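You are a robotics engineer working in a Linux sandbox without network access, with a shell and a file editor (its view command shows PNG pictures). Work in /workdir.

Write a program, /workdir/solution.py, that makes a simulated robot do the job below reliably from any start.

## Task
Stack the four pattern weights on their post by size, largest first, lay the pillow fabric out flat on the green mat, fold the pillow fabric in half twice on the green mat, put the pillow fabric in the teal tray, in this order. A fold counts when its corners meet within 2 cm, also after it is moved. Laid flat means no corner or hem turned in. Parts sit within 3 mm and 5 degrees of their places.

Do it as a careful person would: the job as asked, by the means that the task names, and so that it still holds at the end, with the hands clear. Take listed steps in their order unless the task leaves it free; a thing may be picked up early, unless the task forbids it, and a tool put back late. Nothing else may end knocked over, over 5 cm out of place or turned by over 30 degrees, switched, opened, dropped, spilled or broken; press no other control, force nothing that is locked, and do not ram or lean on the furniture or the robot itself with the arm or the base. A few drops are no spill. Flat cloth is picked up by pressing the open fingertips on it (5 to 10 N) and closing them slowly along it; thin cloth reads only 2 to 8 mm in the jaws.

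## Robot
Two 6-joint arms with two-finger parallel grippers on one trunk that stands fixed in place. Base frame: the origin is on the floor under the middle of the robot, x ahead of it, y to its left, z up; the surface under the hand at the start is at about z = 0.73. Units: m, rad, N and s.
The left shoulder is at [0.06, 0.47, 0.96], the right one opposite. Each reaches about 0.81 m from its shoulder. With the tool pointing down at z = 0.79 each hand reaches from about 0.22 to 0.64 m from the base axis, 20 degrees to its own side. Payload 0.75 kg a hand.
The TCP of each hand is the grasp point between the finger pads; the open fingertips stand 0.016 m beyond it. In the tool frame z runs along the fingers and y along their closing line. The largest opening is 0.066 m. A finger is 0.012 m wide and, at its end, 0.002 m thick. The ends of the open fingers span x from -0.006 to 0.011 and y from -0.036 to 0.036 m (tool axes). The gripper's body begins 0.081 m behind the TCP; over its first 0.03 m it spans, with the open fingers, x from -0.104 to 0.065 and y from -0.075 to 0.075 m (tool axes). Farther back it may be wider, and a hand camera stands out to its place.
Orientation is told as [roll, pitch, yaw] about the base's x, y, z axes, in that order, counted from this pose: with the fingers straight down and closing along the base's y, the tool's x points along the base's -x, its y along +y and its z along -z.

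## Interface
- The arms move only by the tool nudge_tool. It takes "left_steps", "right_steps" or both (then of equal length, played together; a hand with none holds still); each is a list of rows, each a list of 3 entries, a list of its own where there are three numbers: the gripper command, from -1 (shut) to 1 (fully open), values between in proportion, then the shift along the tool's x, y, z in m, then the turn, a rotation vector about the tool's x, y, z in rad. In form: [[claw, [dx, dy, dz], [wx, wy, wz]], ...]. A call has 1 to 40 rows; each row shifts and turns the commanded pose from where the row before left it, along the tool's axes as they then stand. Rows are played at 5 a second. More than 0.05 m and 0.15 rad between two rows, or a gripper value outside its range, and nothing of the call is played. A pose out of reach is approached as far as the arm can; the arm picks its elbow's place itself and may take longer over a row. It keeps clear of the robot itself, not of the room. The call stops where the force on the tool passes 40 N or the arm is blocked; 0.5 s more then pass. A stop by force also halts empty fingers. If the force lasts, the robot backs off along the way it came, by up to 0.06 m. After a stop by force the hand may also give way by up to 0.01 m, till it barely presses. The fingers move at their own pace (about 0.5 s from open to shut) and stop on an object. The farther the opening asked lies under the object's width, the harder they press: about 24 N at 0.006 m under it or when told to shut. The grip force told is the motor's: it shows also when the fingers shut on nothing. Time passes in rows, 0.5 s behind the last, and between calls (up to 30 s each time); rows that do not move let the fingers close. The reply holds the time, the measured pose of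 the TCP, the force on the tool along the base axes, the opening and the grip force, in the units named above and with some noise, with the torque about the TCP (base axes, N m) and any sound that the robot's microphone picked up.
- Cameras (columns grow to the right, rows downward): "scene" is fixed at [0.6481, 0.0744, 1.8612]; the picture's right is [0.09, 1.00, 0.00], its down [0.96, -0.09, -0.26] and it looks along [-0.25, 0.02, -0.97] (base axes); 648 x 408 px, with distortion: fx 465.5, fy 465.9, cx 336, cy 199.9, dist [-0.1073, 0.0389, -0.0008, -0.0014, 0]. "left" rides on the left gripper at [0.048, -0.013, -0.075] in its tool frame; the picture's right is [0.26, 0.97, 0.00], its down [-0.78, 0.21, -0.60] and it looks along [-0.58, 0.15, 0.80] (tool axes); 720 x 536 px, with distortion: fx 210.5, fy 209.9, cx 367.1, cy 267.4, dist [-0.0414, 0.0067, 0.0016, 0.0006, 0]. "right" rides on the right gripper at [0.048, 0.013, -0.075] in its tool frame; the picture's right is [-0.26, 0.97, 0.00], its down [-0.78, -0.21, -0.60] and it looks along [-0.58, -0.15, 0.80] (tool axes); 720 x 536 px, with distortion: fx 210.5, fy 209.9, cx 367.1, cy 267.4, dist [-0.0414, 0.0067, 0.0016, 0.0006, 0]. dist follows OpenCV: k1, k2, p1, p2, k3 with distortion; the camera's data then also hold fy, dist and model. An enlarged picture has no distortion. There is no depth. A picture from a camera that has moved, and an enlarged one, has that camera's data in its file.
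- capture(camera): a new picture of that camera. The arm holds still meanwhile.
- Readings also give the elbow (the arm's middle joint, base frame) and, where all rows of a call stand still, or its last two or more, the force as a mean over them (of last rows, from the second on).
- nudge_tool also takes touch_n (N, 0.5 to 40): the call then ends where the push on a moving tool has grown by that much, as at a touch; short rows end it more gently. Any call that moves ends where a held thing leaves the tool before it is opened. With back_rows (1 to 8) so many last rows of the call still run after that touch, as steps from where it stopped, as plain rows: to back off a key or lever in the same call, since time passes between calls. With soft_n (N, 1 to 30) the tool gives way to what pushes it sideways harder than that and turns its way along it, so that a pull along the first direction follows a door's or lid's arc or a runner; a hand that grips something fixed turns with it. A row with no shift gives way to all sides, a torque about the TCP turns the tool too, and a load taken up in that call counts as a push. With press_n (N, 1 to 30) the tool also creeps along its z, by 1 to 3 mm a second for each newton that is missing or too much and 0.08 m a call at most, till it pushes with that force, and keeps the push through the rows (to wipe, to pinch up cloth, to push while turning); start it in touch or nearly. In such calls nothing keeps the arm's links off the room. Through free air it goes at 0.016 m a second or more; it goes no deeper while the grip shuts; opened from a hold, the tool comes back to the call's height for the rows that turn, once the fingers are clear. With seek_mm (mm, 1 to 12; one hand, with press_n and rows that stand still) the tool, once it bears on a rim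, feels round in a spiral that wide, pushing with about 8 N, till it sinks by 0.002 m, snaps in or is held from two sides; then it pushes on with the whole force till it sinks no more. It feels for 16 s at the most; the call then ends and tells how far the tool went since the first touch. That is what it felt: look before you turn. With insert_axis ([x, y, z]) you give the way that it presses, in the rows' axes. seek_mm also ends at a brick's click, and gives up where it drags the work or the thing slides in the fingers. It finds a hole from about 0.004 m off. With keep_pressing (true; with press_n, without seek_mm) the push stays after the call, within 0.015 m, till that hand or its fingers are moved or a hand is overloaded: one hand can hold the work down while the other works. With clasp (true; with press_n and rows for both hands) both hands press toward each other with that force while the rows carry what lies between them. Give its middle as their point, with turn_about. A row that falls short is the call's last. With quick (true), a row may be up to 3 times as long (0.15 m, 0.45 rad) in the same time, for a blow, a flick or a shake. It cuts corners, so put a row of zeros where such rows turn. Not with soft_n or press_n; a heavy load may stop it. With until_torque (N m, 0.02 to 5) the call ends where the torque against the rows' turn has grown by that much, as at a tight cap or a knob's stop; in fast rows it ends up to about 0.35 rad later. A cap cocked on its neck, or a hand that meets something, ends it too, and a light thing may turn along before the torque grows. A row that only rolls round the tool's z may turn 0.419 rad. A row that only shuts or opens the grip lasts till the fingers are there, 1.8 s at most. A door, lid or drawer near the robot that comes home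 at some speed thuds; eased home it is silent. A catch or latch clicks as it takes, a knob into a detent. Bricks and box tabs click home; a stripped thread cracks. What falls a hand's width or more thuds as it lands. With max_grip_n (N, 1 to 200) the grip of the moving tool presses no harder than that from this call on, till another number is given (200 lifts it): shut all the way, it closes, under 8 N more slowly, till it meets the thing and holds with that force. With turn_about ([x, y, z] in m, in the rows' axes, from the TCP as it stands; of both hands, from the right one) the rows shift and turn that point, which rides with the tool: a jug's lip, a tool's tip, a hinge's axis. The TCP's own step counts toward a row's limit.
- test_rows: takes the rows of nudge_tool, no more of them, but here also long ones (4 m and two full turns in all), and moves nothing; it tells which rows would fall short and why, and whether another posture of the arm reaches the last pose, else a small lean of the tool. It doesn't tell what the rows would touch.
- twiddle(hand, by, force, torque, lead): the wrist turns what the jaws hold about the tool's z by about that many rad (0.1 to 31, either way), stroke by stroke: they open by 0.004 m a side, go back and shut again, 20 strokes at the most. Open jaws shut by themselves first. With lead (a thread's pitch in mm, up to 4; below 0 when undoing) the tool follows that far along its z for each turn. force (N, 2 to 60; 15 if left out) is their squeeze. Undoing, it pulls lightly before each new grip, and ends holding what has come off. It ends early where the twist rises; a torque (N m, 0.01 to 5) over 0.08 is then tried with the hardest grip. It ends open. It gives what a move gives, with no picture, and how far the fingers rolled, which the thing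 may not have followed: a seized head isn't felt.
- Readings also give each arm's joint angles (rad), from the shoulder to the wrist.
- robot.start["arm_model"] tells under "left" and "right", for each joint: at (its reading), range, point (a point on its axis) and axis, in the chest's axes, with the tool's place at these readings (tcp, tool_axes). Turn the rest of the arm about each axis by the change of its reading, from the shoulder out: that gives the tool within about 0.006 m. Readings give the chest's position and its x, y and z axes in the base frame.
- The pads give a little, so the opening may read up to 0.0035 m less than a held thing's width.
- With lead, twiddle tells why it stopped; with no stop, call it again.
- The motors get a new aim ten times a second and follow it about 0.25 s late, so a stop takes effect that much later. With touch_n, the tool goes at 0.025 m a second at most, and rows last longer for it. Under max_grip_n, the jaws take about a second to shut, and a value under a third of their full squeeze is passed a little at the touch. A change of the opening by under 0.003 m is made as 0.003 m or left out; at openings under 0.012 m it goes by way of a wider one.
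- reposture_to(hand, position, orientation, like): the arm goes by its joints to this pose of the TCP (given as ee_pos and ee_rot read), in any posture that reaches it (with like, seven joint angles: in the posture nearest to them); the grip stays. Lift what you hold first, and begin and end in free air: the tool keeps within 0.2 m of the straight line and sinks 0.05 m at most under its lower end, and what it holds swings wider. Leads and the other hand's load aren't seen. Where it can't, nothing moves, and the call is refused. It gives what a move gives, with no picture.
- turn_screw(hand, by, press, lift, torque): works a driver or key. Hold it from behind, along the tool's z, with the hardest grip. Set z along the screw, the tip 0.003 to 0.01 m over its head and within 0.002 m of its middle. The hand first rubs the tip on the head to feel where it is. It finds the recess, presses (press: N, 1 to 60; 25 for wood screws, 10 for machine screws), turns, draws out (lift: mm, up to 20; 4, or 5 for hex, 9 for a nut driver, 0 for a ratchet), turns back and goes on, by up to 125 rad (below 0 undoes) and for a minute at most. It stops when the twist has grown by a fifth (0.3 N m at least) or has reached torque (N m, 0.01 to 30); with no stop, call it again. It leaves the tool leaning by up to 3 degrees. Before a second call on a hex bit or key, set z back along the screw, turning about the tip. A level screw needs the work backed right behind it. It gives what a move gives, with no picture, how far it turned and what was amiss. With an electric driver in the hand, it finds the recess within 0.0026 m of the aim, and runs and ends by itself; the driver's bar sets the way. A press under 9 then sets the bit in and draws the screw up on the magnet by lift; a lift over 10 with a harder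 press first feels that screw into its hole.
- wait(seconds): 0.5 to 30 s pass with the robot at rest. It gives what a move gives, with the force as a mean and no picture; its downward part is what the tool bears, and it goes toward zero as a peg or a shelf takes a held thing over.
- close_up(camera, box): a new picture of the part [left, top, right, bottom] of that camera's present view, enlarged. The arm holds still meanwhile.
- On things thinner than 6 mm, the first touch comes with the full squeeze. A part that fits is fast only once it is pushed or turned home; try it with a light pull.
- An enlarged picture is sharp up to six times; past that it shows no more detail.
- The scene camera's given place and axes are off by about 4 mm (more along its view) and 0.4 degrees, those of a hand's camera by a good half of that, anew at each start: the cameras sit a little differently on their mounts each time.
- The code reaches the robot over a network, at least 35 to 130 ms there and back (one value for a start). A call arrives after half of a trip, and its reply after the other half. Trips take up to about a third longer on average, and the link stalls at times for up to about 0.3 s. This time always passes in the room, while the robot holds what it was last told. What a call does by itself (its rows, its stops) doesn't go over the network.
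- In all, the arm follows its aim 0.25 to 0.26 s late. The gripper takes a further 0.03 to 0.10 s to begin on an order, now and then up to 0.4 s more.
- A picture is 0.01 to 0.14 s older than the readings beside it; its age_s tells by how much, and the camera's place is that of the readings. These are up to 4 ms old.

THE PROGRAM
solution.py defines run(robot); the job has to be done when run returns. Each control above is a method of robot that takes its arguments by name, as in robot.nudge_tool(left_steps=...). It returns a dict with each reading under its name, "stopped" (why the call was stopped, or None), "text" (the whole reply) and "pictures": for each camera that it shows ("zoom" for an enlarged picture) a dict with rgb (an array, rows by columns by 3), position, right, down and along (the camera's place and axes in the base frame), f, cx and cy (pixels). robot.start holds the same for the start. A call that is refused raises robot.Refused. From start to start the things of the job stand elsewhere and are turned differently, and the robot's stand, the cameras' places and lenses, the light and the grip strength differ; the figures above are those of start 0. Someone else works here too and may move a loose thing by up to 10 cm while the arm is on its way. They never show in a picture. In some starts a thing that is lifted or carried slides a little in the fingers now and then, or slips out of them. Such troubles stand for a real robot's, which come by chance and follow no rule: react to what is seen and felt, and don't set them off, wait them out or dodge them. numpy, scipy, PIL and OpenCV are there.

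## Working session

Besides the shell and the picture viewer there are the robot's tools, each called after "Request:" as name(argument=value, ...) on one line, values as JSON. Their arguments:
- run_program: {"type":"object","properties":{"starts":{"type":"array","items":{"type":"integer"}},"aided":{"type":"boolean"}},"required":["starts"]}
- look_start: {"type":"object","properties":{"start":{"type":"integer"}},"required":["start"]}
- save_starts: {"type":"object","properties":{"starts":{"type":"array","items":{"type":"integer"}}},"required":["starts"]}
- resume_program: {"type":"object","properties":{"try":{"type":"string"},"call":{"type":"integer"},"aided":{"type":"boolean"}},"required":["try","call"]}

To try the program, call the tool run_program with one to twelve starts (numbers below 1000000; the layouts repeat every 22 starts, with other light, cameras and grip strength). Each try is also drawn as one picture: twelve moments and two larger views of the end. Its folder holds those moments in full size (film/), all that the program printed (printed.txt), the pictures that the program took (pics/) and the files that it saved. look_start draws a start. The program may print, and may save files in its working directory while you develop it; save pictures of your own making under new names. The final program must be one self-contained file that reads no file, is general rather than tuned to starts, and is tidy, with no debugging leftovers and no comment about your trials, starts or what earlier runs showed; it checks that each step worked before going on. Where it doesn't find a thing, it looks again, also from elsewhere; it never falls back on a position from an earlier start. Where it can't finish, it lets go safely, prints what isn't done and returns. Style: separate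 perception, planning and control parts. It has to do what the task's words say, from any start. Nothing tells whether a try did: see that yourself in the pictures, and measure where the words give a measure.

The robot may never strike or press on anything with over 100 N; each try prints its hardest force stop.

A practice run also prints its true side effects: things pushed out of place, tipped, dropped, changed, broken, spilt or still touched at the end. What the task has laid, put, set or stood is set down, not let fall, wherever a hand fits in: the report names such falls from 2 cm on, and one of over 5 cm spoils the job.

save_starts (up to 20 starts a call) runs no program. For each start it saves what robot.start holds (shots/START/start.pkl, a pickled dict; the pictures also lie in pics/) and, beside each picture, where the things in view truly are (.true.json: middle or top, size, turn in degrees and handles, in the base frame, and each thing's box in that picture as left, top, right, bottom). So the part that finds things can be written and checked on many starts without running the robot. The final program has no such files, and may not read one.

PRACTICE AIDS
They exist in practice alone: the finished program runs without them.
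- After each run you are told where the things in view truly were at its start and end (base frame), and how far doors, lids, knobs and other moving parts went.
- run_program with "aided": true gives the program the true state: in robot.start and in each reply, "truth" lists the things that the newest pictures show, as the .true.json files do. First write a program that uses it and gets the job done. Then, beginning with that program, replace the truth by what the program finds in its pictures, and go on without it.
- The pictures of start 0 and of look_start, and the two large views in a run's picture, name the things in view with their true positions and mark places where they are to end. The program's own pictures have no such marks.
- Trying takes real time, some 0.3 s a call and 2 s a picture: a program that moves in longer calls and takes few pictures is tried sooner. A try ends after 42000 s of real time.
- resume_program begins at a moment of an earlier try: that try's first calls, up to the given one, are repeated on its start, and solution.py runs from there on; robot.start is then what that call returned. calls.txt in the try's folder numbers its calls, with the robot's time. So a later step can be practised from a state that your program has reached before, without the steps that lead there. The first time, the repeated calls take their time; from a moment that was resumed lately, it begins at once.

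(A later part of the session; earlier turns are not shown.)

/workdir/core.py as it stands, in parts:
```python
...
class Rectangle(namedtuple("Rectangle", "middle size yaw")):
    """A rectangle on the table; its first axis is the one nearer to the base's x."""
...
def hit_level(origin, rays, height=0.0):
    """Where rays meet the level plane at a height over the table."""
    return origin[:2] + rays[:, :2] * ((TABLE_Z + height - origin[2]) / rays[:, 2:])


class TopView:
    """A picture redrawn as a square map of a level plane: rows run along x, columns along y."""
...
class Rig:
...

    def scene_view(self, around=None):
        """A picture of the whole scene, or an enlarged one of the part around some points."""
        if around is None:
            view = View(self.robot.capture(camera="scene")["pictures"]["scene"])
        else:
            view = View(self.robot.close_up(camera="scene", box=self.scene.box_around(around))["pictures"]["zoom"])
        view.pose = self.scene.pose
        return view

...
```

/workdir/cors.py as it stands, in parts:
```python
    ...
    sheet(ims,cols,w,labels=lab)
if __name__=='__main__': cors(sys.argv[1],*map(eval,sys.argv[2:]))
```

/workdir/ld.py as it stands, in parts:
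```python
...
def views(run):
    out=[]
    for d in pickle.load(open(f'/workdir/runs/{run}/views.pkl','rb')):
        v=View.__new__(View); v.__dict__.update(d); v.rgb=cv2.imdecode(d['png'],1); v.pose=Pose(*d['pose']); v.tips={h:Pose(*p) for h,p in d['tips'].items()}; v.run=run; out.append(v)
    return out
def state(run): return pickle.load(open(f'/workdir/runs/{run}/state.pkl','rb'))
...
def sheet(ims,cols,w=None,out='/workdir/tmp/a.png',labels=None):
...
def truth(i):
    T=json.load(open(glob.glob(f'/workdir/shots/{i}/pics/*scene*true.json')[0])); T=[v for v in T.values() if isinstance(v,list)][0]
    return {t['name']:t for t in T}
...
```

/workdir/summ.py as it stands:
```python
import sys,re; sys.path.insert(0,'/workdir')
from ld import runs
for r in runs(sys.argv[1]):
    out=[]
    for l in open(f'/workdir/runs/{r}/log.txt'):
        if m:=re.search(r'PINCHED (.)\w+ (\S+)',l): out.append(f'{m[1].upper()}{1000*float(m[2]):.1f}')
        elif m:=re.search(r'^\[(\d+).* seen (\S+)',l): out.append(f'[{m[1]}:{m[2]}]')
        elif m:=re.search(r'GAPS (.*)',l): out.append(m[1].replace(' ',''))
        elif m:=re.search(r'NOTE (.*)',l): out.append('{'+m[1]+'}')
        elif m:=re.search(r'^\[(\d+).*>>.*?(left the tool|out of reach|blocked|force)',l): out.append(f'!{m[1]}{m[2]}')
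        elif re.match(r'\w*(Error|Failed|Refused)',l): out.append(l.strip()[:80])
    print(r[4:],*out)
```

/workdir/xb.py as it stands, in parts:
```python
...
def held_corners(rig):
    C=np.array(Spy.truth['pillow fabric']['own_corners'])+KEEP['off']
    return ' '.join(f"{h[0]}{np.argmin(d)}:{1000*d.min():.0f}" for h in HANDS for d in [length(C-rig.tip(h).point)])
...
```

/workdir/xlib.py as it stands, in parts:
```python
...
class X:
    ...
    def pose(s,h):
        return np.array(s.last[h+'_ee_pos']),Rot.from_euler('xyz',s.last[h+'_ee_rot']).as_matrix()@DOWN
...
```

Request:
run_program(starts=[0,1,2,3,4,5,6,7,10,13,16,18], aided=true)

```text
start 0: the program ran to its end; ended at 136 s after 116 calls; force stops 0; side effects: none; picture: runs/016_start0/film.png
truly, at the start (base frame, m): weight post middle [0.554, -0.252, 0.772], turned 93.0 degrees; large pattern weight middle [0.424, -0.294, 0.744], turned -69.0 degrees; medium pattern weight middle [0.313, -0.263, 0.744], turned -69.0 degrees; small pattern weight middle [0.332, -0.328, 0.744], turned -79.0 degrees; tiny pattern weight middle [0.396, -0.222, 0.744], turned -69.0 degrees; pillow fabric middle [0.685, 0.479, 0.753], its own corners [[0.739, 0.59, 0.745], [0.573, 0.54, 0.739], [0.615, 0.371, 0.739], [0.809, 0.431, 0.747]], 27% lying open; green mat top [0.475, 0.075, 0.73], turned 90.0 degrees; fabric tray top [0.39, 0.48, 0.734], turned -93.0 degrees; pattern weight tray middle [0.369, -0.283, 0.736], turned -69.0 degrees; teal tray middle [0.39, 0.48, 0.75], turned -93.0 degrees
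truly, at the end (base frame, m): weight post middle [0.554, -0.252, 0.772], turned 93.0 degrees; large pattern weight middle [0.424, -0.294, 0.744], turned -69.0 degrees; medium pattern weight middle [0.313, -0.263, 0.744], turned -69.0 degrees; small pattern weight middle [0.332, -0.328, 0.744], turned -79.0 degrees; tiny pattern weight middle [0.396, -0.222, 0.744], turned -69.0 degrees; pillow fabric middle [0.555, 0.067, 0.739], its own corners [[0.62, -0.134, 0.739], [0.635, 0.265, 0.738], [0.375, 0.171, 0.76], [0.473, 0.019, 0.733]], 41% lying open; green mat top [0.475, 0.075, 0.73], turned 90.0 degrees; fabric tray top [0.39, 0.48, 0.734], turned -93.0 degrees; pattern weight tray middle [0.369, -0.283, 0.736], turned -69.0 degrees; teal tray middle [0.39, 0.48, 0.75], turned -93.0 degrees

start 1: the program ran to its end; ended at 145 s after 126 calls; force stops 0; side effects: pillow fabric is still touched; picture: runs/016_start1/film.png
truly, at the start (base frame, m): weight post middle [0.565, -0.33, 0.772], turned -36.0 degrees; large pattern weight middle [0.407, -0.416, 0.744], turned -94.0 degrees; medium pattern weight middle [0.318, -0.342, 0.744], turned -94.0 degrees; small pattern weight middle [0.332, -0.428, 0.744], turned -92.0 degrees; tiny pattern weight middle [0.412, -0.339, 0.744], turned -94.0 degrees; pillow fabric middle [0.647, 0.384, 0.753], its own corners [[0.761, 0.43, 0.745], [0.605, 0.505, 0.739], [0.523, 0.352, 0.739], [0.706, 0.266, 0.747]], 28% lying open; green mat top [0.475, -0.025, 0.73], turned 90.0 degrees; fabric tray top [0.37, 0.328, 0.734], turned -85.0 degrees; pattern weight tray middle [0.362, -0.383, 0.736], turned -94.0 degrees; teal tray middle [0.37, 0.328, 0.75], turned -85.0 degrees
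truly, at the end (base frame, m): weight post middle [0.565, -0.33, 0.772], turned -36.0 degrees; large pattern weight middle [0.407, -0.416, 0.744], turned -94.0 degrees; medium pattern weight middle [0.318, -0.342, 0.744], turned -94.0 degrees; tiny pattern weight middle [0.412, -0.339, 0.744], turned -94.0 degrees; pillow fabric middle [0.465, -0.061, 0.736], its own corners [[0.404, -0.306, 0.778], [0.622, 0.015, 0.74], [0.409, 0.201, 0.753], [0.622, -0.153, 0.733]], 58% lying open; green mat top [0.475, -0.025, 0.73], turned 90.0 degrees; fabric tray top [0.37, 0.328, 0.734], turned -85.0 degrees; pattern weight tray middle [0.362, -0.383, 0.736], turned -94.0 degrees; teal tray middle [0.37, 0.328, 0.75], turned -85.0 degrees; remnant basket middle [0.647, 0.381, 0.76], turned -117.0 degrees
Traceback (most recent call last):
  File "solution.py", line 1025, in run
    try: main(spy)
         ~~~~^^^^^
  File "solution.py", line 1112, in main
    def main(robot): spread(robot)
                     ~~~~~~^^^^^^^
  File "solution.py", line 1097, in spread
    assert take_tip(rig,'left',trailing_corner(seen,ahead,rig.goal('right').point[:2]),rough,later('left',-Q),obstacles)
           ~~~~~~~~^^^^^^^^^^^^^^^^^^^^^^^^^^^^^^^^^^^^^^^^^^^^^^^^^^^^^^^^^^^^^^^^^^^^^^^^^^^^^^^^^^^^^^^^^^^^^^^^^^^^^
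AssertionError

start 2: the program ran to its end; ended at 231 s after 191 calls; force stops 0; side effects: none; picture: runs/016_start2/film.png
truly, at the start (base frame, m): weight post middle [0.533, -0.404, 0.772], turned 109.0 degrees; large pattern weight middle [0.398, -0.451, 0.744], turned -98.0 degrees; medium pattern weight middle [0.315, -0.371, 0.744], turned -98.0 degrees; small pattern weight middle [0.305, -0.449, 0.744], turned -98.0 degrees; tiny pattern weight middle [0.409, -0.375, 0.744], turned -98.0 degrees; pillow fabric middle [0.696, 0.342, 0.753], its own corners [[0.748, 0.454, 0.745], [0.583, 0.402, 0.739], [0.628, 0.234, 0.739], [0.82, 0.296, 0.747]], 27% lying open; green mat top [0.475, -0.025, 0.73], turned 90.0 degrees; fabric tray top [0.383, 0.321, 0.734], turned -81.0 degrees; pattern weight tray middle [0.356, -0.415, 0.736], turned -98.0 degrees; teal tray middle [0.383, 0.321, 0.75], turned -81.0 degrees
truly, at the end (base frame, m): weight post middle [0.533, -0.404, 0.772], turned 109.0 degrees; large pattern weight middle [0.398, -0.451, 0.744], turned -98.0 degrees; medium pattern weight middle [0.315, -0.371, 0.744], turned -98.0 degrees; small pattern weight middle [0.305, -0.449, 0.744], turned -98.0 degrees; tiny pattern weight middle [0.409, -0.375, 0.744], turned -98.0 degrees; pillow fabric middle [0.525, -0.039, 0.734], its own corners [[0.665, -0.267, 0.739], [0.656, 0.127, 0.731], [0.398, 0.191, 0.734], [0.365, -0.245, 0.731]], 89% lying open; green mat top [0.475, -0.025, 0.73], turned 90.0 degrees; fabric tray top [0.383, 0.321, 0.734], turned -81.0 degrees; teal tray middle [0.383, 0.321, 0.75], turned -81.0 degrees; pattern weight tray middle [0.356, -0.415, 0.736], turned -98.0 degrees

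start 3: the program ran to its end; ended at 235 s after 184 calls; force stops 0; side effects: none; picture: runs/016_start3/film.png
truly, at the start (base frame, m): weight post middle [0.569, -0.28, 0.772], turned -178.0 degrees; large pattern weight middle [0.437, -0.342, 0.744], turned -105.0 degrees; medium pattern weight middle [0.365, -0.253, 0.744], turned -105.0 degrees; small pattern weight middle [0.331, -0.317, 0.744], turned -63.0 degrees; tiny pattern weight middle [0.457, -0.268, 0.744], turned -105.0 degrees; pillow fabric middle [0.679, 0.483, 0.753], its own corners [[0.743, 0.588, 0.745], [0.573, 0.554, 0.739], [0.599, 0.382, 0.739], [0.798, 0.424, 0.747]], 28% lying open; green mat top [0.475, 0.075, 0.73], turned 90.0 degrees; fabric tray top [0.384, 0.413, 0.734], turned -91.0 degrees; teal tray middle [0.384, 0.413, 0.75], turned -91.0 degrees; pattern weight tray middle [0.399, -0.301, 0.736], turned -105.0 degrees; remnant basket middle [0.681, 0.48, 0.76], turned -80.0 degrees
truly, at the end (base frame, m): weight post middle [0.569, -0.28, 0.772], turned -178.0 degrees; large pattern weight middle [0.437, -0.342, 0.744], turned -105.0 degrees; medium pattern weight middle [0.365, -0.253, 0.744], turned -105.0 degrees; small pattern weight middle [0.331, -0.317, 0.744], turned -63.0 degrees; tiny pattern weight middle [0.457, -0.268, 0.744], turned -105.0 degrees; pillow fabric middle [0.458, 0.053, 0.732], its own corners [[0.546, -0.119, 0.732], [0.579, 0.238, 0.741], [0.312, 0.271, 0.737], [0.323, -0.155, 0.746]], 94% lying open; green mat top [0.475, 0.075, 0.73], turned 90.0 degrees; fabric tray top [0.384, 0.413, 0.734], turned -91.0 degrees; pattern weight tray middle [0.399, -0.301, 0.736], turned -105.0 degrees; teal tray middle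 [0.384, 0.413, 0.75], turned -91.0 degrees

start 4: the program ran to its end; ended at 243 s after 188 calls; force stops 0; side effects: none; picture: runs/016_start4/film.png
truly, at the start (base frame, m): weight post middle [0.562, -0.352, 0.772], turned 2.0 degrees; large pattern weight middle [0.422, -0.427, 0.744], turned 68.0 degrees; medium pattern weight middle [0.327, -0.363, 0.744], turned -77.0 degrees; small pattern weight middle [0.344, -0.439, 0.744], turned -77.0 degrees; tiny pattern weight middle [0.415, -0.334, 0.744], turned -77.0 degrees; pillow fabric middle [0.63, 0.399, 0.753], its own corners [[0.716, 0.488, 0.745], [0.543, 0.493, 0.739], [0.53, 0.319, 0.739], [0.733, 0.315, 0.747]], 27% lying open; green mat top [0.475, -0.025, 0.73], turned 90.0 degrees; fabric tray top [0.368, 0.356, 0.734], turned -88.0 degrees; teal tray middle [0.368, 0.356, 0.75], turned -88.0 degrees; pattern weight tray middle [0.38, -0.39, 0.736], turned -77.0 degrees
truly, at the end (base frame, m): weight post middle [0.562, -0.352, 0.772], turned 2.0 degrees; large pattern weight middle [0.422, -0.427, 0.744], turned 68.0 degrees; medium pattern weight middle [0.327, -0.363, 0.744], turned -77.0 degrees; small pattern weight middle [0.344, -0.439, 0.744], turned -77.0 degrees; tiny pattern weight middle [0.415, -0.334, 0.744], turned -77.0 degrees; pillow fabric middle [0.484, -0.06, 0.735], its own corners [[0.611, -0.21, 0.736], [0.629, 0.141, 0.733], [0.406, 0.095, 0.739], [0.358, -0.231, 0.75]], 82% lying open; green mat top [0.475, -0.025, 0.73], turned 90.0 degrees; fabric tray top [0.368, 0.356, 0.734], turned -88.0 degrees; teal tray middle [0.368, 0.356, 0.75], turned -88.0 degrees; pattern weight tray middle [0.38, -0.39, 0.736], turned -77.0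 degrees

start 5: the program ran to its end; ended at 236 s after 191 calls; force stops 0; side effects: none; picture: runs/016_start5/film.png
truly, at the start (base frame, m): weight post middle [0.574, -0.277, 0.772], turned -60.0 degrees; large pattern weight middle [0.427, -0.377, 0.744], turned -82.0 degrees; medium pattern weight middle [0.344, -0.328, 0.744], turned -149.0 degrees; small pattern weight middle [0.337, -0.4, 0.744], turned -82.0 degrees; tiny pattern weight middle [0.419, -0.289, 0.744], turned 31.0 degrees; pillow fabric middle [0.681, 0.433, 0.753], its own corners [[0.752, 0.534, 0.745], [0.58, 0.512, 0.739], [0.595, 0.338, 0.739], [0.795, 0.366, 0.747]], 27% lying open; green mat top [0.475, 0.025, 0.73], turned 90.0 degrees; fabric tray top [0.385, 0.411, 0.734], turned -86.0 degrees; pattern weight tray middle [0.377, -0.354, 0.736], turned -82.0 degrees
truly, at the end (base frame, m): weight post middle [0.574, -0.277, 0.772], turned -60.0 degrees; large pattern weight middle [0.427, -0.377, 0.744], turned -82.0 degrees; medium pattern weight middle [0.344, -0.328, 0.744], turned -149.0 degrees; small pattern weight middle [0.337, -0.4, 0.744], turned -82.0 degrees; tiny pattern weight middle [0.419, -0.289, 0.744], turned 31.0 degrees; pillow fabric middle [0.522, 0.011, 0.732], its own corners [[0.677, -0.206, 0.731], [0.673, 0.21, 0.731], [0.386, 0.233, 0.731], [0.367, -0.201, 0.731]], 97% lying open; green mat top [0.475, 0.025, 0.73], turned 90.0 degrees; fabric tray top [0.385, 0.411, 0.734], turned -86.0 degrees; pattern weight tray middle [0.377, -0.354, 0.736], turned -82.0 degrees; teal tray middle [0.385, 0.411, 0.75], turned -86.0 degrees

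start 6: the program ran to its end; ended at 226 s after 189 calls; force stops 0; side effects: none; picture: runs/016_start6/film.png
truly, at the start (base frame, m): weight post middle [0.544, -0.309, 0.772], turned -153.0 degrees; large pattern weight middle [0.416, -0.442, 0.744], turned -94.0 degrees; medium pattern weight middle [0.328, -0.368, 0.744], turned -94.0 degrees; small pattern weight middle [0.325, -0.454, 0.744], turned -151.0 degrees; tiny pattern weight middle [0.421, -0.365, 0.744], turned -94.0 degrees; pillow fabric middle [0.656, 0.328, 0.753], its own corners [[0.773, 0.368, 0.745], [0.621, 0.451, 0.739], [0.53, 0.303, 0.739], [0.709, 0.207, 0.747]], 27% lying open; green mat top [0.475, -0.025, 0.73], turned 90.0 degrees; fabric tray top [0.366, 0.381, 0.734], turned -96.0 degrees; teal tray middle [0.366, 0.381, 0.75], turned -96.0 degrees; pattern weight tray middle [0.371, -0.409, 0.736], turned -94.0 degrees
truly, at the end (base frame, m): weight post middle [0.544, -0.309, 0.772], turned -153.0 degrees; large pattern weight middle [0.416, -0.442, 0.744], turned -94.0 degrees; medium pattern weight middle [0.328, -0.368, 0.744], turned -94.0 degrees; small pattern weight middle [0.325, -0.454, 0.744], turned -151.0 degrees; tiny pattern weight middle [0.421, -0.365, 0.744], turned -94.0 degrees; pillow fabric middle [0.459, -0.005, 0.732], its own corners [[0.628, -0.203, 0.734], [0.563, 0.171, 0.73], [0.366, 0.149, 0.731], [0.33, -0.227, 0.731]], 89% lying open; green mat top [0.475, -0.025, 0.73], turned 90.0 degrees; fabric tray top [0.366, 0.381, 0.734], turned -96.0 degrees; teal tray middle [0.366, 0.381, 0.75], turned -96.0 degrees; pattern weight tray middle [0.371, -0.409, 0.736], turned -94.0 degrees

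start 7: the program ran to its end; ended at 264 s after 190 calls; force stops 0; side effects: none; picture: runs/016_start7/film.png
truly, at the start (base frame, m): weight post middle [0.573, -0.366, 0.772], turned 131.0 degrees; large pattern weight middle [0.403, -0.447, 0.744], turned -94.0 degrees; medium pattern weight middle [0.324, -0.37, 0.744], turned 111.0 degrees; small pattern weight middle [0.325, -0.443, 0.744], turned 1.0 degrees; tiny pattern weight middle [0.408, -0.371, 0.744], turned -94.0 degrees; pillow fabric middle [0.65, 0.318, 0.753], its own corners [[0.746, 0.395, 0.745], [0.574, 0.422, 0.739], [0.54, 0.251, 0.739], [0.741, 0.222, 0.747]], 27% lying open; green mat top [0.475, -0.025, 0.73], turned 90.0 degrees; fabric tray top [0.394, 0.366, 0.734], turned -94.0 degrees; pattern weight tray middle [0.358, -0.414, 0.736], turned -94.0 degrees; teal tray middle [0.394, 0.366, 0.75], turned -94.0 degrees; remnant basket middle [0.65, 0.315, 0.76], turned -100.0 degrees
truly, at the end (base frame, m): weight post middle [0.573, -0.366, 0.772], turned 131.0 degrees; large pattern weight middle [0.403, -0.447, 0.744], turned -94.0 degrees; medium pattern weight middle [0.324, -0.37, 0.744], turned 111.0 degrees; small pattern weight middle [0.325, -0.443, 0.744], turned 1.0 degrees; tiny pattern weight middle [0.408, -0.371, 0.744], turned -94.0 degrees; pillow fabric middle [0.474, -0.027, 0.733], its own corners [[0.605, -0.259, 0.731], [0.57, 0.093, 0.736], [0.344, 0.205, 0.734], [0.325, -0.227, 0.743]], 91% lying open; green mat top [0.475, -0.025, 0.73], turned 90.0 degrees; fabric tray top [0.394, 0.366, 0.734], turned -94.0 degrees; pattern weight tray middle [0.358, -0.414, 0.736], turned -94.0 degrees; teal tray middle [0.394,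 0.366, 0.75], turned -94.0 degrees

start 10: the program ran to its end; ended at 284 s after 231 calls; force stops 0; side effects: none; picture: runs/016_start10/film.png
truly, at the start (base frame, m): weight post middle [0.583, -0.274, 0.772], turned 79.0 degrees; large pattern weight middle [0.467, -0.388, 0.744], turned -84.0 degrees; medium pattern weight middle [0.367, -0.329, 0.744], turned -84.0 degrees; small pattern weight middle [0.375, -0.407, 0.744], turned -84.0 degrees; tiny pattern weight middle [0.477, -0.314, 0.744], turned 145.0 degrees; pillow fabric middle [0.664, 0.413, 0.753], its own corners [[0.736, 0.513, 0.745], [0.564, 0.493, 0.739], [0.577, 0.319, 0.739], [0.778, 0.345, 0.747]], 27% lying open; green mat top [0.525, 0.025, 0.73], turned 90.0 degrees; fabric tray top [0.407, 0.382, 0.734], turned -88.0 degrees; teal tray middle [0.407, 0.382, 0.75], turned -88.0 degrees; pattern weight tray middle [0.417, -0.363, 0.736], turned -84.0 degrees
truly, at the end (base frame, m): weight post middle [0.583, -0.274, 0.772], turned 79.0 degrees; large pattern weight middle [0.467, -0.388, 0.744], turned -84.0 degrees; medium pattern weight middle [0.367, -0.329, 0.744], turned -84.0 degrees; small pattern weight middle [0.375, -0.407, 0.744], turned -84.0 degrees; tiny pattern weight middle [0.477, -0.314, 0.744], turned 145.0 degrees; pillow fabric middle [0.534, 0.007, 0.733], its own corners [[0.691, -0.175, 0.731], [0.653, 0.129, 0.731], [0.421, 0.219, 0.731], [0.396, -0.206, 0.731]], 89% lying open; green mat top [0.525, 0.025, 0.73], turned 90.0 degrees; fabric tray top [0.407, 0.382, 0.734], turned -88.0 degrees; teal tray middle [0.407, 0.382, 0.75], turned -88.0 degrees; pattern weight tray middle [0.417, -0.363, 0.736], turned -84.0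 degrees

start 13: the program ran to its end; ended at 101 s after 85 calls; force stops 0; side effects: pillow fabric is still touched; picture: runs/016_start13/film.png
truly, at the start (base frame, m): weight post middle [0.573, -0.384, 0.772], turned 38.0 degrees; large pattern weight middle [0.407, -0.437, 0.744], turned -86.0 degrees; medium pattern weight middle [0.309, -0.376, 0.744], turned -86.0 degrees; small pattern weight middle [0.315, -0.454, 0.744], turned -86.0 degrees; tiny pattern weight middle [0.401, -0.36, 0.744], turned -86.0 degrees; pillow fabric middle [0.607, 0.377, 0.753], its own corners [[0.681, 0.475, 0.745], [0.509, 0.459, 0.739], [0.518, 0.285, 0.739], [0.719, 0.306, 0.747]], 27% lying open; green mat top [0.475, -0.025, 0.73], turned 90.0 degrees; fabric tray top [0.357, 0.369, 0.734], turned -91.0 degrees; teal tray middle [0.357, 0.369, 0.75], turned -91.0 degrees; pattern weight tray middle [0.358, -0.41, 0.736], turned -86.0 degrees
truly, at the end (base frame, m): weight post middle [0.573, -0.384, 0.772], turned 38.0 degrees; large pattern weight middle [0.407, -0.437, 0.744], turned -86.0 degrees; medium pattern weight middle [0.309, -0.376, 0.744], turned -86.0 degrees; small pattern weight middle [0.315, -0.454, 0.744], turned -86.0 degrees; tiny pattern weight middle [0.401, -0.36, 0.744], turned -86.0 degrees; pillow fabric middle [0.409, -0.06, 0.737], its own corners [[0.382, -0.289, 0.807], [0.444, 0.082, 0.732], [0.425, 0.202, 0.731], [0.581, -0.202, 0.731]], 61% lying open; green mat top [0.475, -0.025, 0.73], turned 90.0 degrees; fabric tray top [0.357, 0.369, 0.734], turned -91.0 degrees; pattern weight tray middle [0.358, -0.41, 0.736], turned -86.0 degrees; teal tray middle [0.357, 0.369, 0.75], turned -91.0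 degrees
Traceback (most recent call last):
  File "solution.py", line 1025, in run
    try: main(spy)
         ~~~~^^^^^
  File "solution.py", line 1112, in main
    def main(robot): spread(robot)
                     ~~~~~~^^^^^^^
  File "solution.py", line 1097, in spread
    assert take_tip(rig,'left',trailing_corner(seen,ahead,rig.goal('right').point[:2]),rough,later('left',-Q),obstacles)
           ~~~~~~~~^^^^^^^^^^^^^^^^^^^^^^^^^^^^^^^^^^^^^^^^^^^^^^^^^^^^^^^^^^^^^^^^^^^^^^^^^^^^^^^^^^^^^^^^^^^^^^^^^^^^^
AssertionError

start 16: the program ran to its end; ended at 281 s after 218 calls; force stops 0; side effects: none; picture: runs/016_start16/film.png
truly, at the start (base frame, m): weight post middle [0.544, -0.306, 0.772], turned 114.0 degrees; large pattern weight middle [0.413, -0.442, 0.744], turned -95.0 degrees; medium pattern weight middle [0.327, -0.365, 0.744], turned -95.0 degrees; small pattern weight middle [0.32, -0.443, 0.744], turned -95.0 degrees; tiny pattern weight middle [0.398, -0.353, 0.744], turned 51.0 degrees; pillow fabric middle [0.684, 0.364, 0.753], its own corners [[0.747, 0.47, 0.745], [0.577, 0.434, 0.739], [0.606, 0.262, 0.739], [0.804, 0.306, 0.747]], 27% lying open; green mat top [0.475, -0.025, 0.73], turned 90.0 degrees; fabric tray top [0.37, 0.356, 0.734], turned -90.0 degrees; teal tray middle [0.37, 0.356, 0.75], turned -90.0 degrees; pattern weight tray middle [0.369, -0.407, 0.736], turned -95.0 degrees
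truly, at the end (base frame, m): weight post middle [0.544, -0.306, 0.772], turned 114.0 degrees; large pattern weight middle [0.413, -0.442, 0.744], turned -95.0 degrees; medium pattern weight middle [0.327, -0.365, 0.744], turned -95.0 degrees; small pattern weight middle [0.32, -0.443, 0.744], turned -95.0 degrees; tiny pattern weight middle [0.398, -0.353, 0.744], turned 51.0 degrees; pillow fabric middle [0.501, 0.006, 0.733], its own corners [[0.646, -0.227, 0.735], [0.661, 0.19, 0.738], [0.406, 0.226, 0.731], [0.339, -0.198, 0.732]], 94% lying open; green mat top [0.475, -0.025, 0.73], turned 90.0 degrees; fabric tray top [0.37, 0.357, 0.734], turned -90.0 degrees; teal tray middle [0.37, 0.357, 0.75], turned -90.0 degrees; pattern weight tray middle [0.369, -0.407, 0.736], turned -95.0 degrees

start 18: the program ran to its end; ended at 269 s after 187 calls; force stops 0; side effects: pillow fabric is still touched; picture: runs/016_start18/film.png
truly, at the start (base frame, m): weight post middle [0.583, -0.378, 0.772], turned -35.0 degrees; large pattern weight middle [0.452, -0.415, 0.744], turned -93.0 degrees; medium pattern weight middle [0.366, -0.35, 0.744], turned 42.0 degrees; small pattern weight middle [0.359, -0.421, 0.744], turned -93.0 degrees; tiny pattern weight middle [0.456, -0.338, 0.744], turned -93.0 degrees; pillow fabric middle [0.634, 0.409, 0.753], its own corners [[0.729, 0.487, 0.745], [0.557, 0.511, 0.739], [0.525, 0.34, 0.739], [0.726, 0.314, 0.747]], 27% lying open; green mat top [0.475, -0.025, 0.73], turned 90.0 degrees; fabric tray top [0.378, 0.379, 0.734], turned -94.0 degrees; pattern weight tray middle [0.407, -0.383, 0.736], turned -93.0 degrees
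truly, at the end (base frame, m): weight post middle [0.583, -0.378, 0.772], turned -35.0 degrees; large pattern weight middle [0.452, -0.415, 0.744], turned -93.0 degrees; medium pattern weight middle [0.366, -0.35, 0.744], turned 42.0 degrees; small pattern weight middle [0.359, -0.421, 0.744], turned -93.0 degrees; tiny pattern weight middle [0.456, -0.338, 0.744], turned -93.0 degrees; pillow fabric middle [0.492, 0.049, 0.775], its own corners [[0.704, -0.088, 0.734], [0.523, 0.173, 0.886], [0.349, 0.249, 0.735], [0.411, -0.173, 0.731]], 71% lying open; green mat top [0.475, -0.025, 0.73], turned 90.0 degrees; fabric tray top [0.378, 0.379, 0.734], turned -94.0 degrees; pattern weight tray middle [0.407, -0.383, 0.736], turned -93.0 degrees; teal tray middle [0.378, 0.379, 0.75], turned -94.0 degrees; remnant basket middle [0.634, 0.406, 0.76], turned -99.0 degrees
Traceback (most recent call last):
  File "solution.py", line 1025, in run
    try: main(spy)
         ~~~~^^^^^
  File "solution.py", line 1112, in main
    def main(robot): spread(robot)
                     ~~~~~~^^^^^^^
  File "solution.py", line 1109, in spread
    assert all(map(rig.holds,HANDS))
           ~~~^^^^^^^^^^^^^^^^^^^^^^
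AssertionError
```

```bash
cd /workdir; python summ.py '016*'; python tops.py '016*' 40 138
```

```text
start0 [44:0.0375] R2.7 [59:0.0352] L2.3 {0.449 l2:25 r0:38} [82:0.0413] [86:0.0423] L1.7 {0.388 l1:30 r0:22} [116:0.0527] [399,277,182,212,391,294]
start1 [44:0.0317] R2.4 [59:0.0536] L2.4 {0.468 l2:22 r0:16} [83:0.0737] [87:0.0789] L0.0 L0.0 L0.0 AssertionError
start2 [44:0.0458] R2.4 [59:0.0253] L2.7 {0.378 l2:29 r0:22} [77:0.0531] [81:0.0615] L1.7 {0.383 l1:15 r0:20} [107:0.0976] [415,261,416,148,426,490] R2.0 L2.0 {0.379 l2:30 r3:28} [143:0.1296] [436,303,424,301,530,520] R2.0 L0.0 L2.4 {0.359 l1:22 r0:34} [191:0.1218] [394,265,437,300,530,472]
start3 [44:0.0436] R3.0 [59:0.0363] L2.0 {0.434 l2:31 r0:51} [81:0.0643] [85:0.0645] L1.8 {0.382 l1:20 r0:50} [111:0.1042] [391,298,385,93,445,396] R3.0 L1.5 {0.346 l2:35 r3:8} [148:0.1188] [416,282,384,203,519,404] R2.5 L2.5 {0.334 l1:30 r0:25} [184:0.1293] [358,269,426,226,454,469]
start4 [44:0.0472] R2.2 [59:0.0399] L1.8 {0.465 l2:24 r0:4} [83:0.0645] [87:0.0692] L2.2 {0.337 l1:26 r0:4} [111:0.1248] [399,305,392,246,493,468] R2.5 L2.2 {0.299 l2:29 r3:37} [149:0.1195] [396,299,345,238,448,463] R1.8 L2.5 {0.299 l1:32 r0:39} [188:0.1123] [351,227,329,254,367,460]
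start5 [44:0.0364] R1.8 [60:0.0483] L3.2 {0.446 l2:24 r0:31} [83:0.054] [87:0.0673] L1.8 {0.376 l1:28 r0:29} [111:0.1336] [424,289,434,308,534,511] R2.5 L2.2 {0.349 l2:17 r3:20} [150:0.1339] [434,303,413,309,529,516] R2.2 L1.8 {0.36 l1:31 r0:23} [191:0.1322] [416,287,434,310,526,512]
start6 [44:0.0549] R1.9 [59:0.043] L1.9 {0.468 l2:30 r0:23} [83:0.0751] [87:0.0774] L1.9 {0.387 l1:36 r0:23} [111:0.1113] [402,185,430,296,501,451] R2.2 L2.6 {0.372 l2:19 r3:31} [151:0.1126] [390,199,414,298,487,451] R1.9 L1.9 {0.322 l1:39 r0:33} [189:0.1214] [379,198,377,298,438,461]
start7 [44:0.0574] R1.7 [59:0.0402] L2.7 {0.401 l2:95 r0:26} [79:0.0574] [83:0.0842] L1.5 {0.396 l1:24 r0:25} [108:0.124] [383,294,386,271,536,410] R2.1 L1.5 {0.347 l2:49 r3:52} [149:0.1211] [411,251,412,260,522,443] R2.7 L1.9 {0.358 l1:51 r0:14} [190:0.1242] [353,252,432,282,532,403]
start10 [44:0.0442] R0.0 R0.0 R1.7 [88:0.0373] L2.1 {0.445 l2:26 r0:94} [111:0.0542] [115:0.0634] L2.0 {0.343 l1:20 r0:68} [139:0.101] [381,188,396,168,398,454] !146left the tool R0.0 R2.2 L2.9 {0.34 l2:27 r3:34} [192:0.1168] [419,195,403,302,471,484] R2.2 L2.6 {0.3 l1:31 r0:41} [231:0.1198] [306,248,425,296,477,422]
start13 [44:0.0395] R2.2 [59:0.0422] L1.8 {0.434 l1:110 r0:37} [81:0.0763] [85:0.0816] {unreachable left [ 0.56 -0.21]} AssertionError
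start16 [44:0.0403] R2.9 [59:0.0374] L1.4 {0.466 l2:22 r0:28} [83:0.0631] [87:0.0706] L2.4 {0.316 l1:41 r0:30} [110:0.1061] [387,223,395,201,452,437] R1.8 L0.0 L2.2 {0.37 l2:65 r3:31} [161:0.1184] [429,191,419,305,468,507] R1.8 L0.0 L0.0 L2.3 {0.332 l1:65 r0:34} [218:0.128] [417,257,429,308,512,504]
start18 [44:0.0529] R1.9 [59:0.0366] L2.2 {0.468 l2:28 r0:42} [83:0.0742] [87:0.076] L1.5 {0.389 l1:31 r0:42} [111:0.1212] [413,266,432,294,521,492] R2.2 L2.2 {0.335 l2:74 r3:32} [153:0.1284] [433,302,365,267,536,434] R1.5 L1.9 !171left the tool {0.437 l1:34 r3:246} AssertionError
```

View /workdir/tmp/a.png

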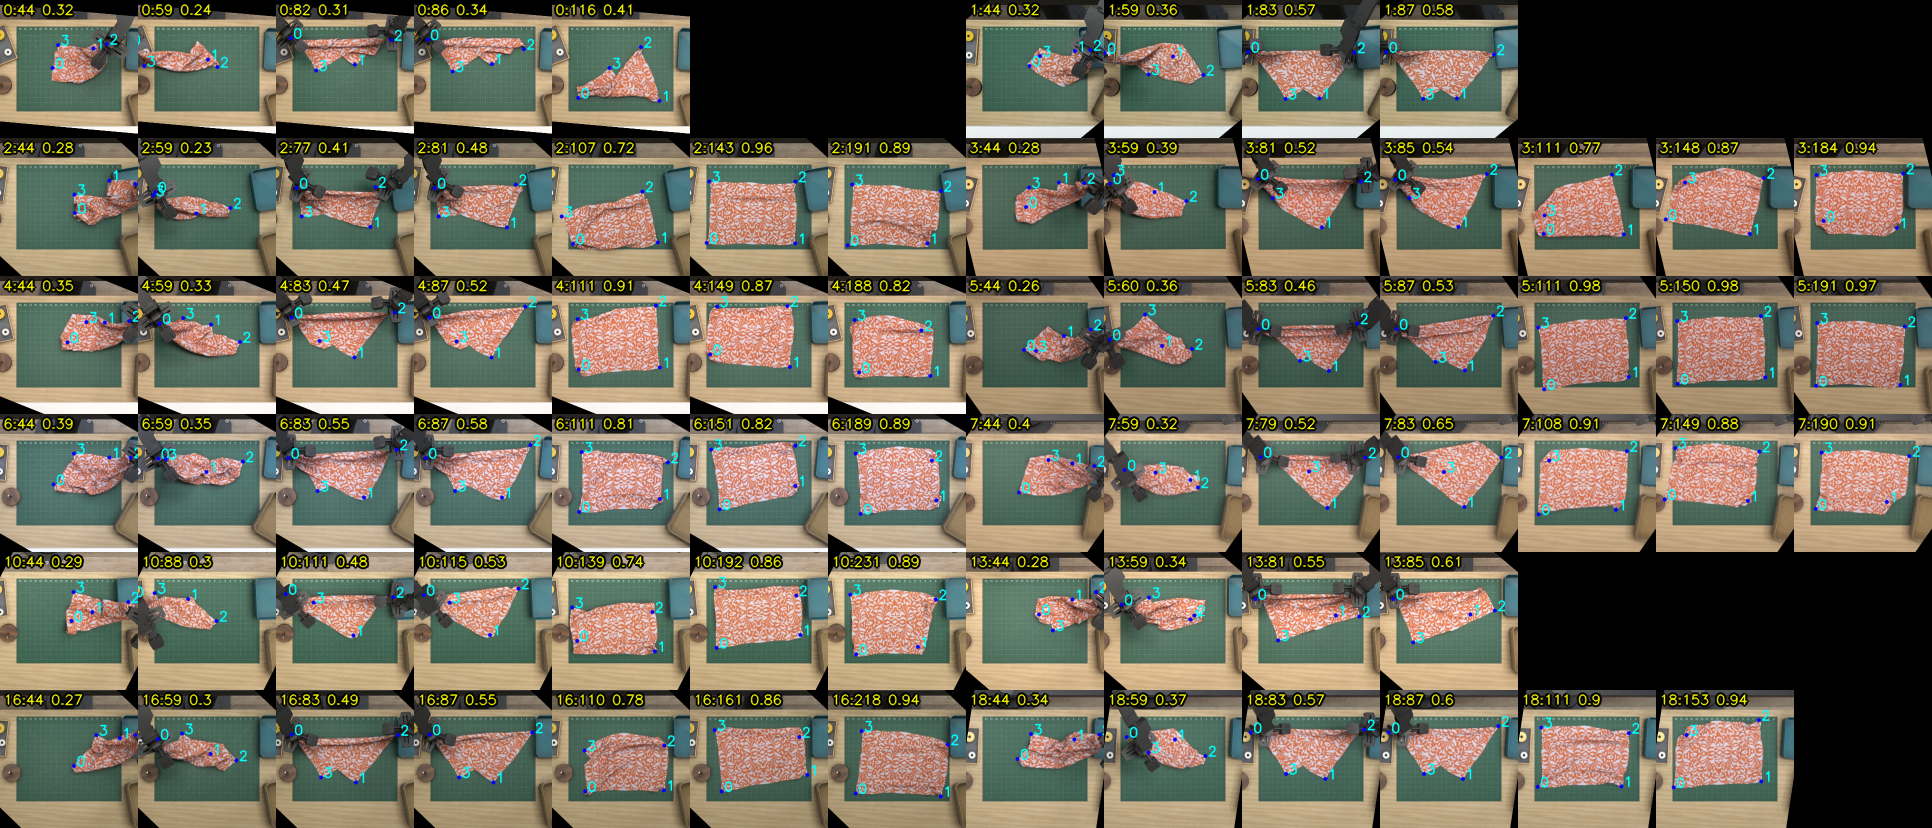

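```bash
cd /workdir; cat > pick.py <<'E'
import sys; sys.path.insert(0,'/workdir')
from ld import *
def pick(run,items,cols,w,reach=0.27):
    ims=[];lab=[]
    for it in items:
        s,ns=it.split(':'); r=f'{run}_start{s}'; V=views(r); mat=Rectangle(*state(r)['keep']['mat'])
        for n in ns.split(','):
            a,b=(n.split('-')*2)[:2] if '-' not in n else n.split('-')
            for v in V:
                if int(a)<=v.n<=int(b):
                    if v.kind=='scene_view':
                        f=v.truth.get('pillow fabric')
                        t=TopView(v,f['centre'] if f else mat.middle,reach,reach/320); im=t.rgb.copy()
                        if f:
                            off=mat.middle-v.truth['green mat']['top'][:2]
                            for k,c in enumerate(f['own_corners']):
                                c=np.array(c)+np.r_[off,0]; p=hit_level(v.pose.point,(c-v.pose.point)[None])[0]
                                q=tuple(int(x) for x in ((p-t.origin)/t.step)[::-1]); cv2.circle(im,q,3,(0,0,255),-1); cv2.putText(im,str(k),(q[0]+5,q[1]),0,0.7,(0,255,255),2)
                        im=im[60:-60]
                    else: im=v.rgb[8:528,40:680]
                    ims.append(im); lab.append(f'{s}:{v.n} {v.hand or ""}')
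    sheet(ims,cols,w,labels=lab)
if __name__=='__main__': pick(sys.argv[1],sys.argv[3:],int(sys.argv[2]),1920//int(sys.argv[2]),float(os.environ.get('R',0.27)))
E
grep -h "NOTE" runs/016_start6/log.txt runs/016_start16/log.txt | cut -c1-50; grep -h lags runs/016_start4/log.txt;  python pick.py 016 4 6:111,139-141,151,189 16:110,161 4:149 | head
```

```text
[79 89s 205r] NOTE 0.468 l2:30 r0:23
[103 116s 290r] NOTE 0.387 l1:36 r0:23
[139 161s 438r] NOTE 0.372 l2:19 r3:31
[177 204s 553r] NOTE 0.322 l1:39 r0:33
[79 106s 241r] NOTE 0.466 l2:22 r0:28
[102 136s 344r] NOTE 0.316 l1:41 r0:30
[149 188s 487r] NOTE 0.37 l2:65 r3:31
[206 258s 691r] NOTE 0.332 l1:65 r0:34
[76 97s 216r] lags [-2.4488 -0.7624 -0.1358  0.0691 -0.5534 -0.4391 -0.157   2.9073]
[100 124s 308r] lags [ 1.9349  1.7017  5.0107 14.4233]
[134 167s 443r] lags [2.0877 1.9393 0.9656 1.1889 9.5314]
[173 221s 615r] lags [ 1.4291  2.1064  1.4024 -0.286   3.1807 13.8983]
```

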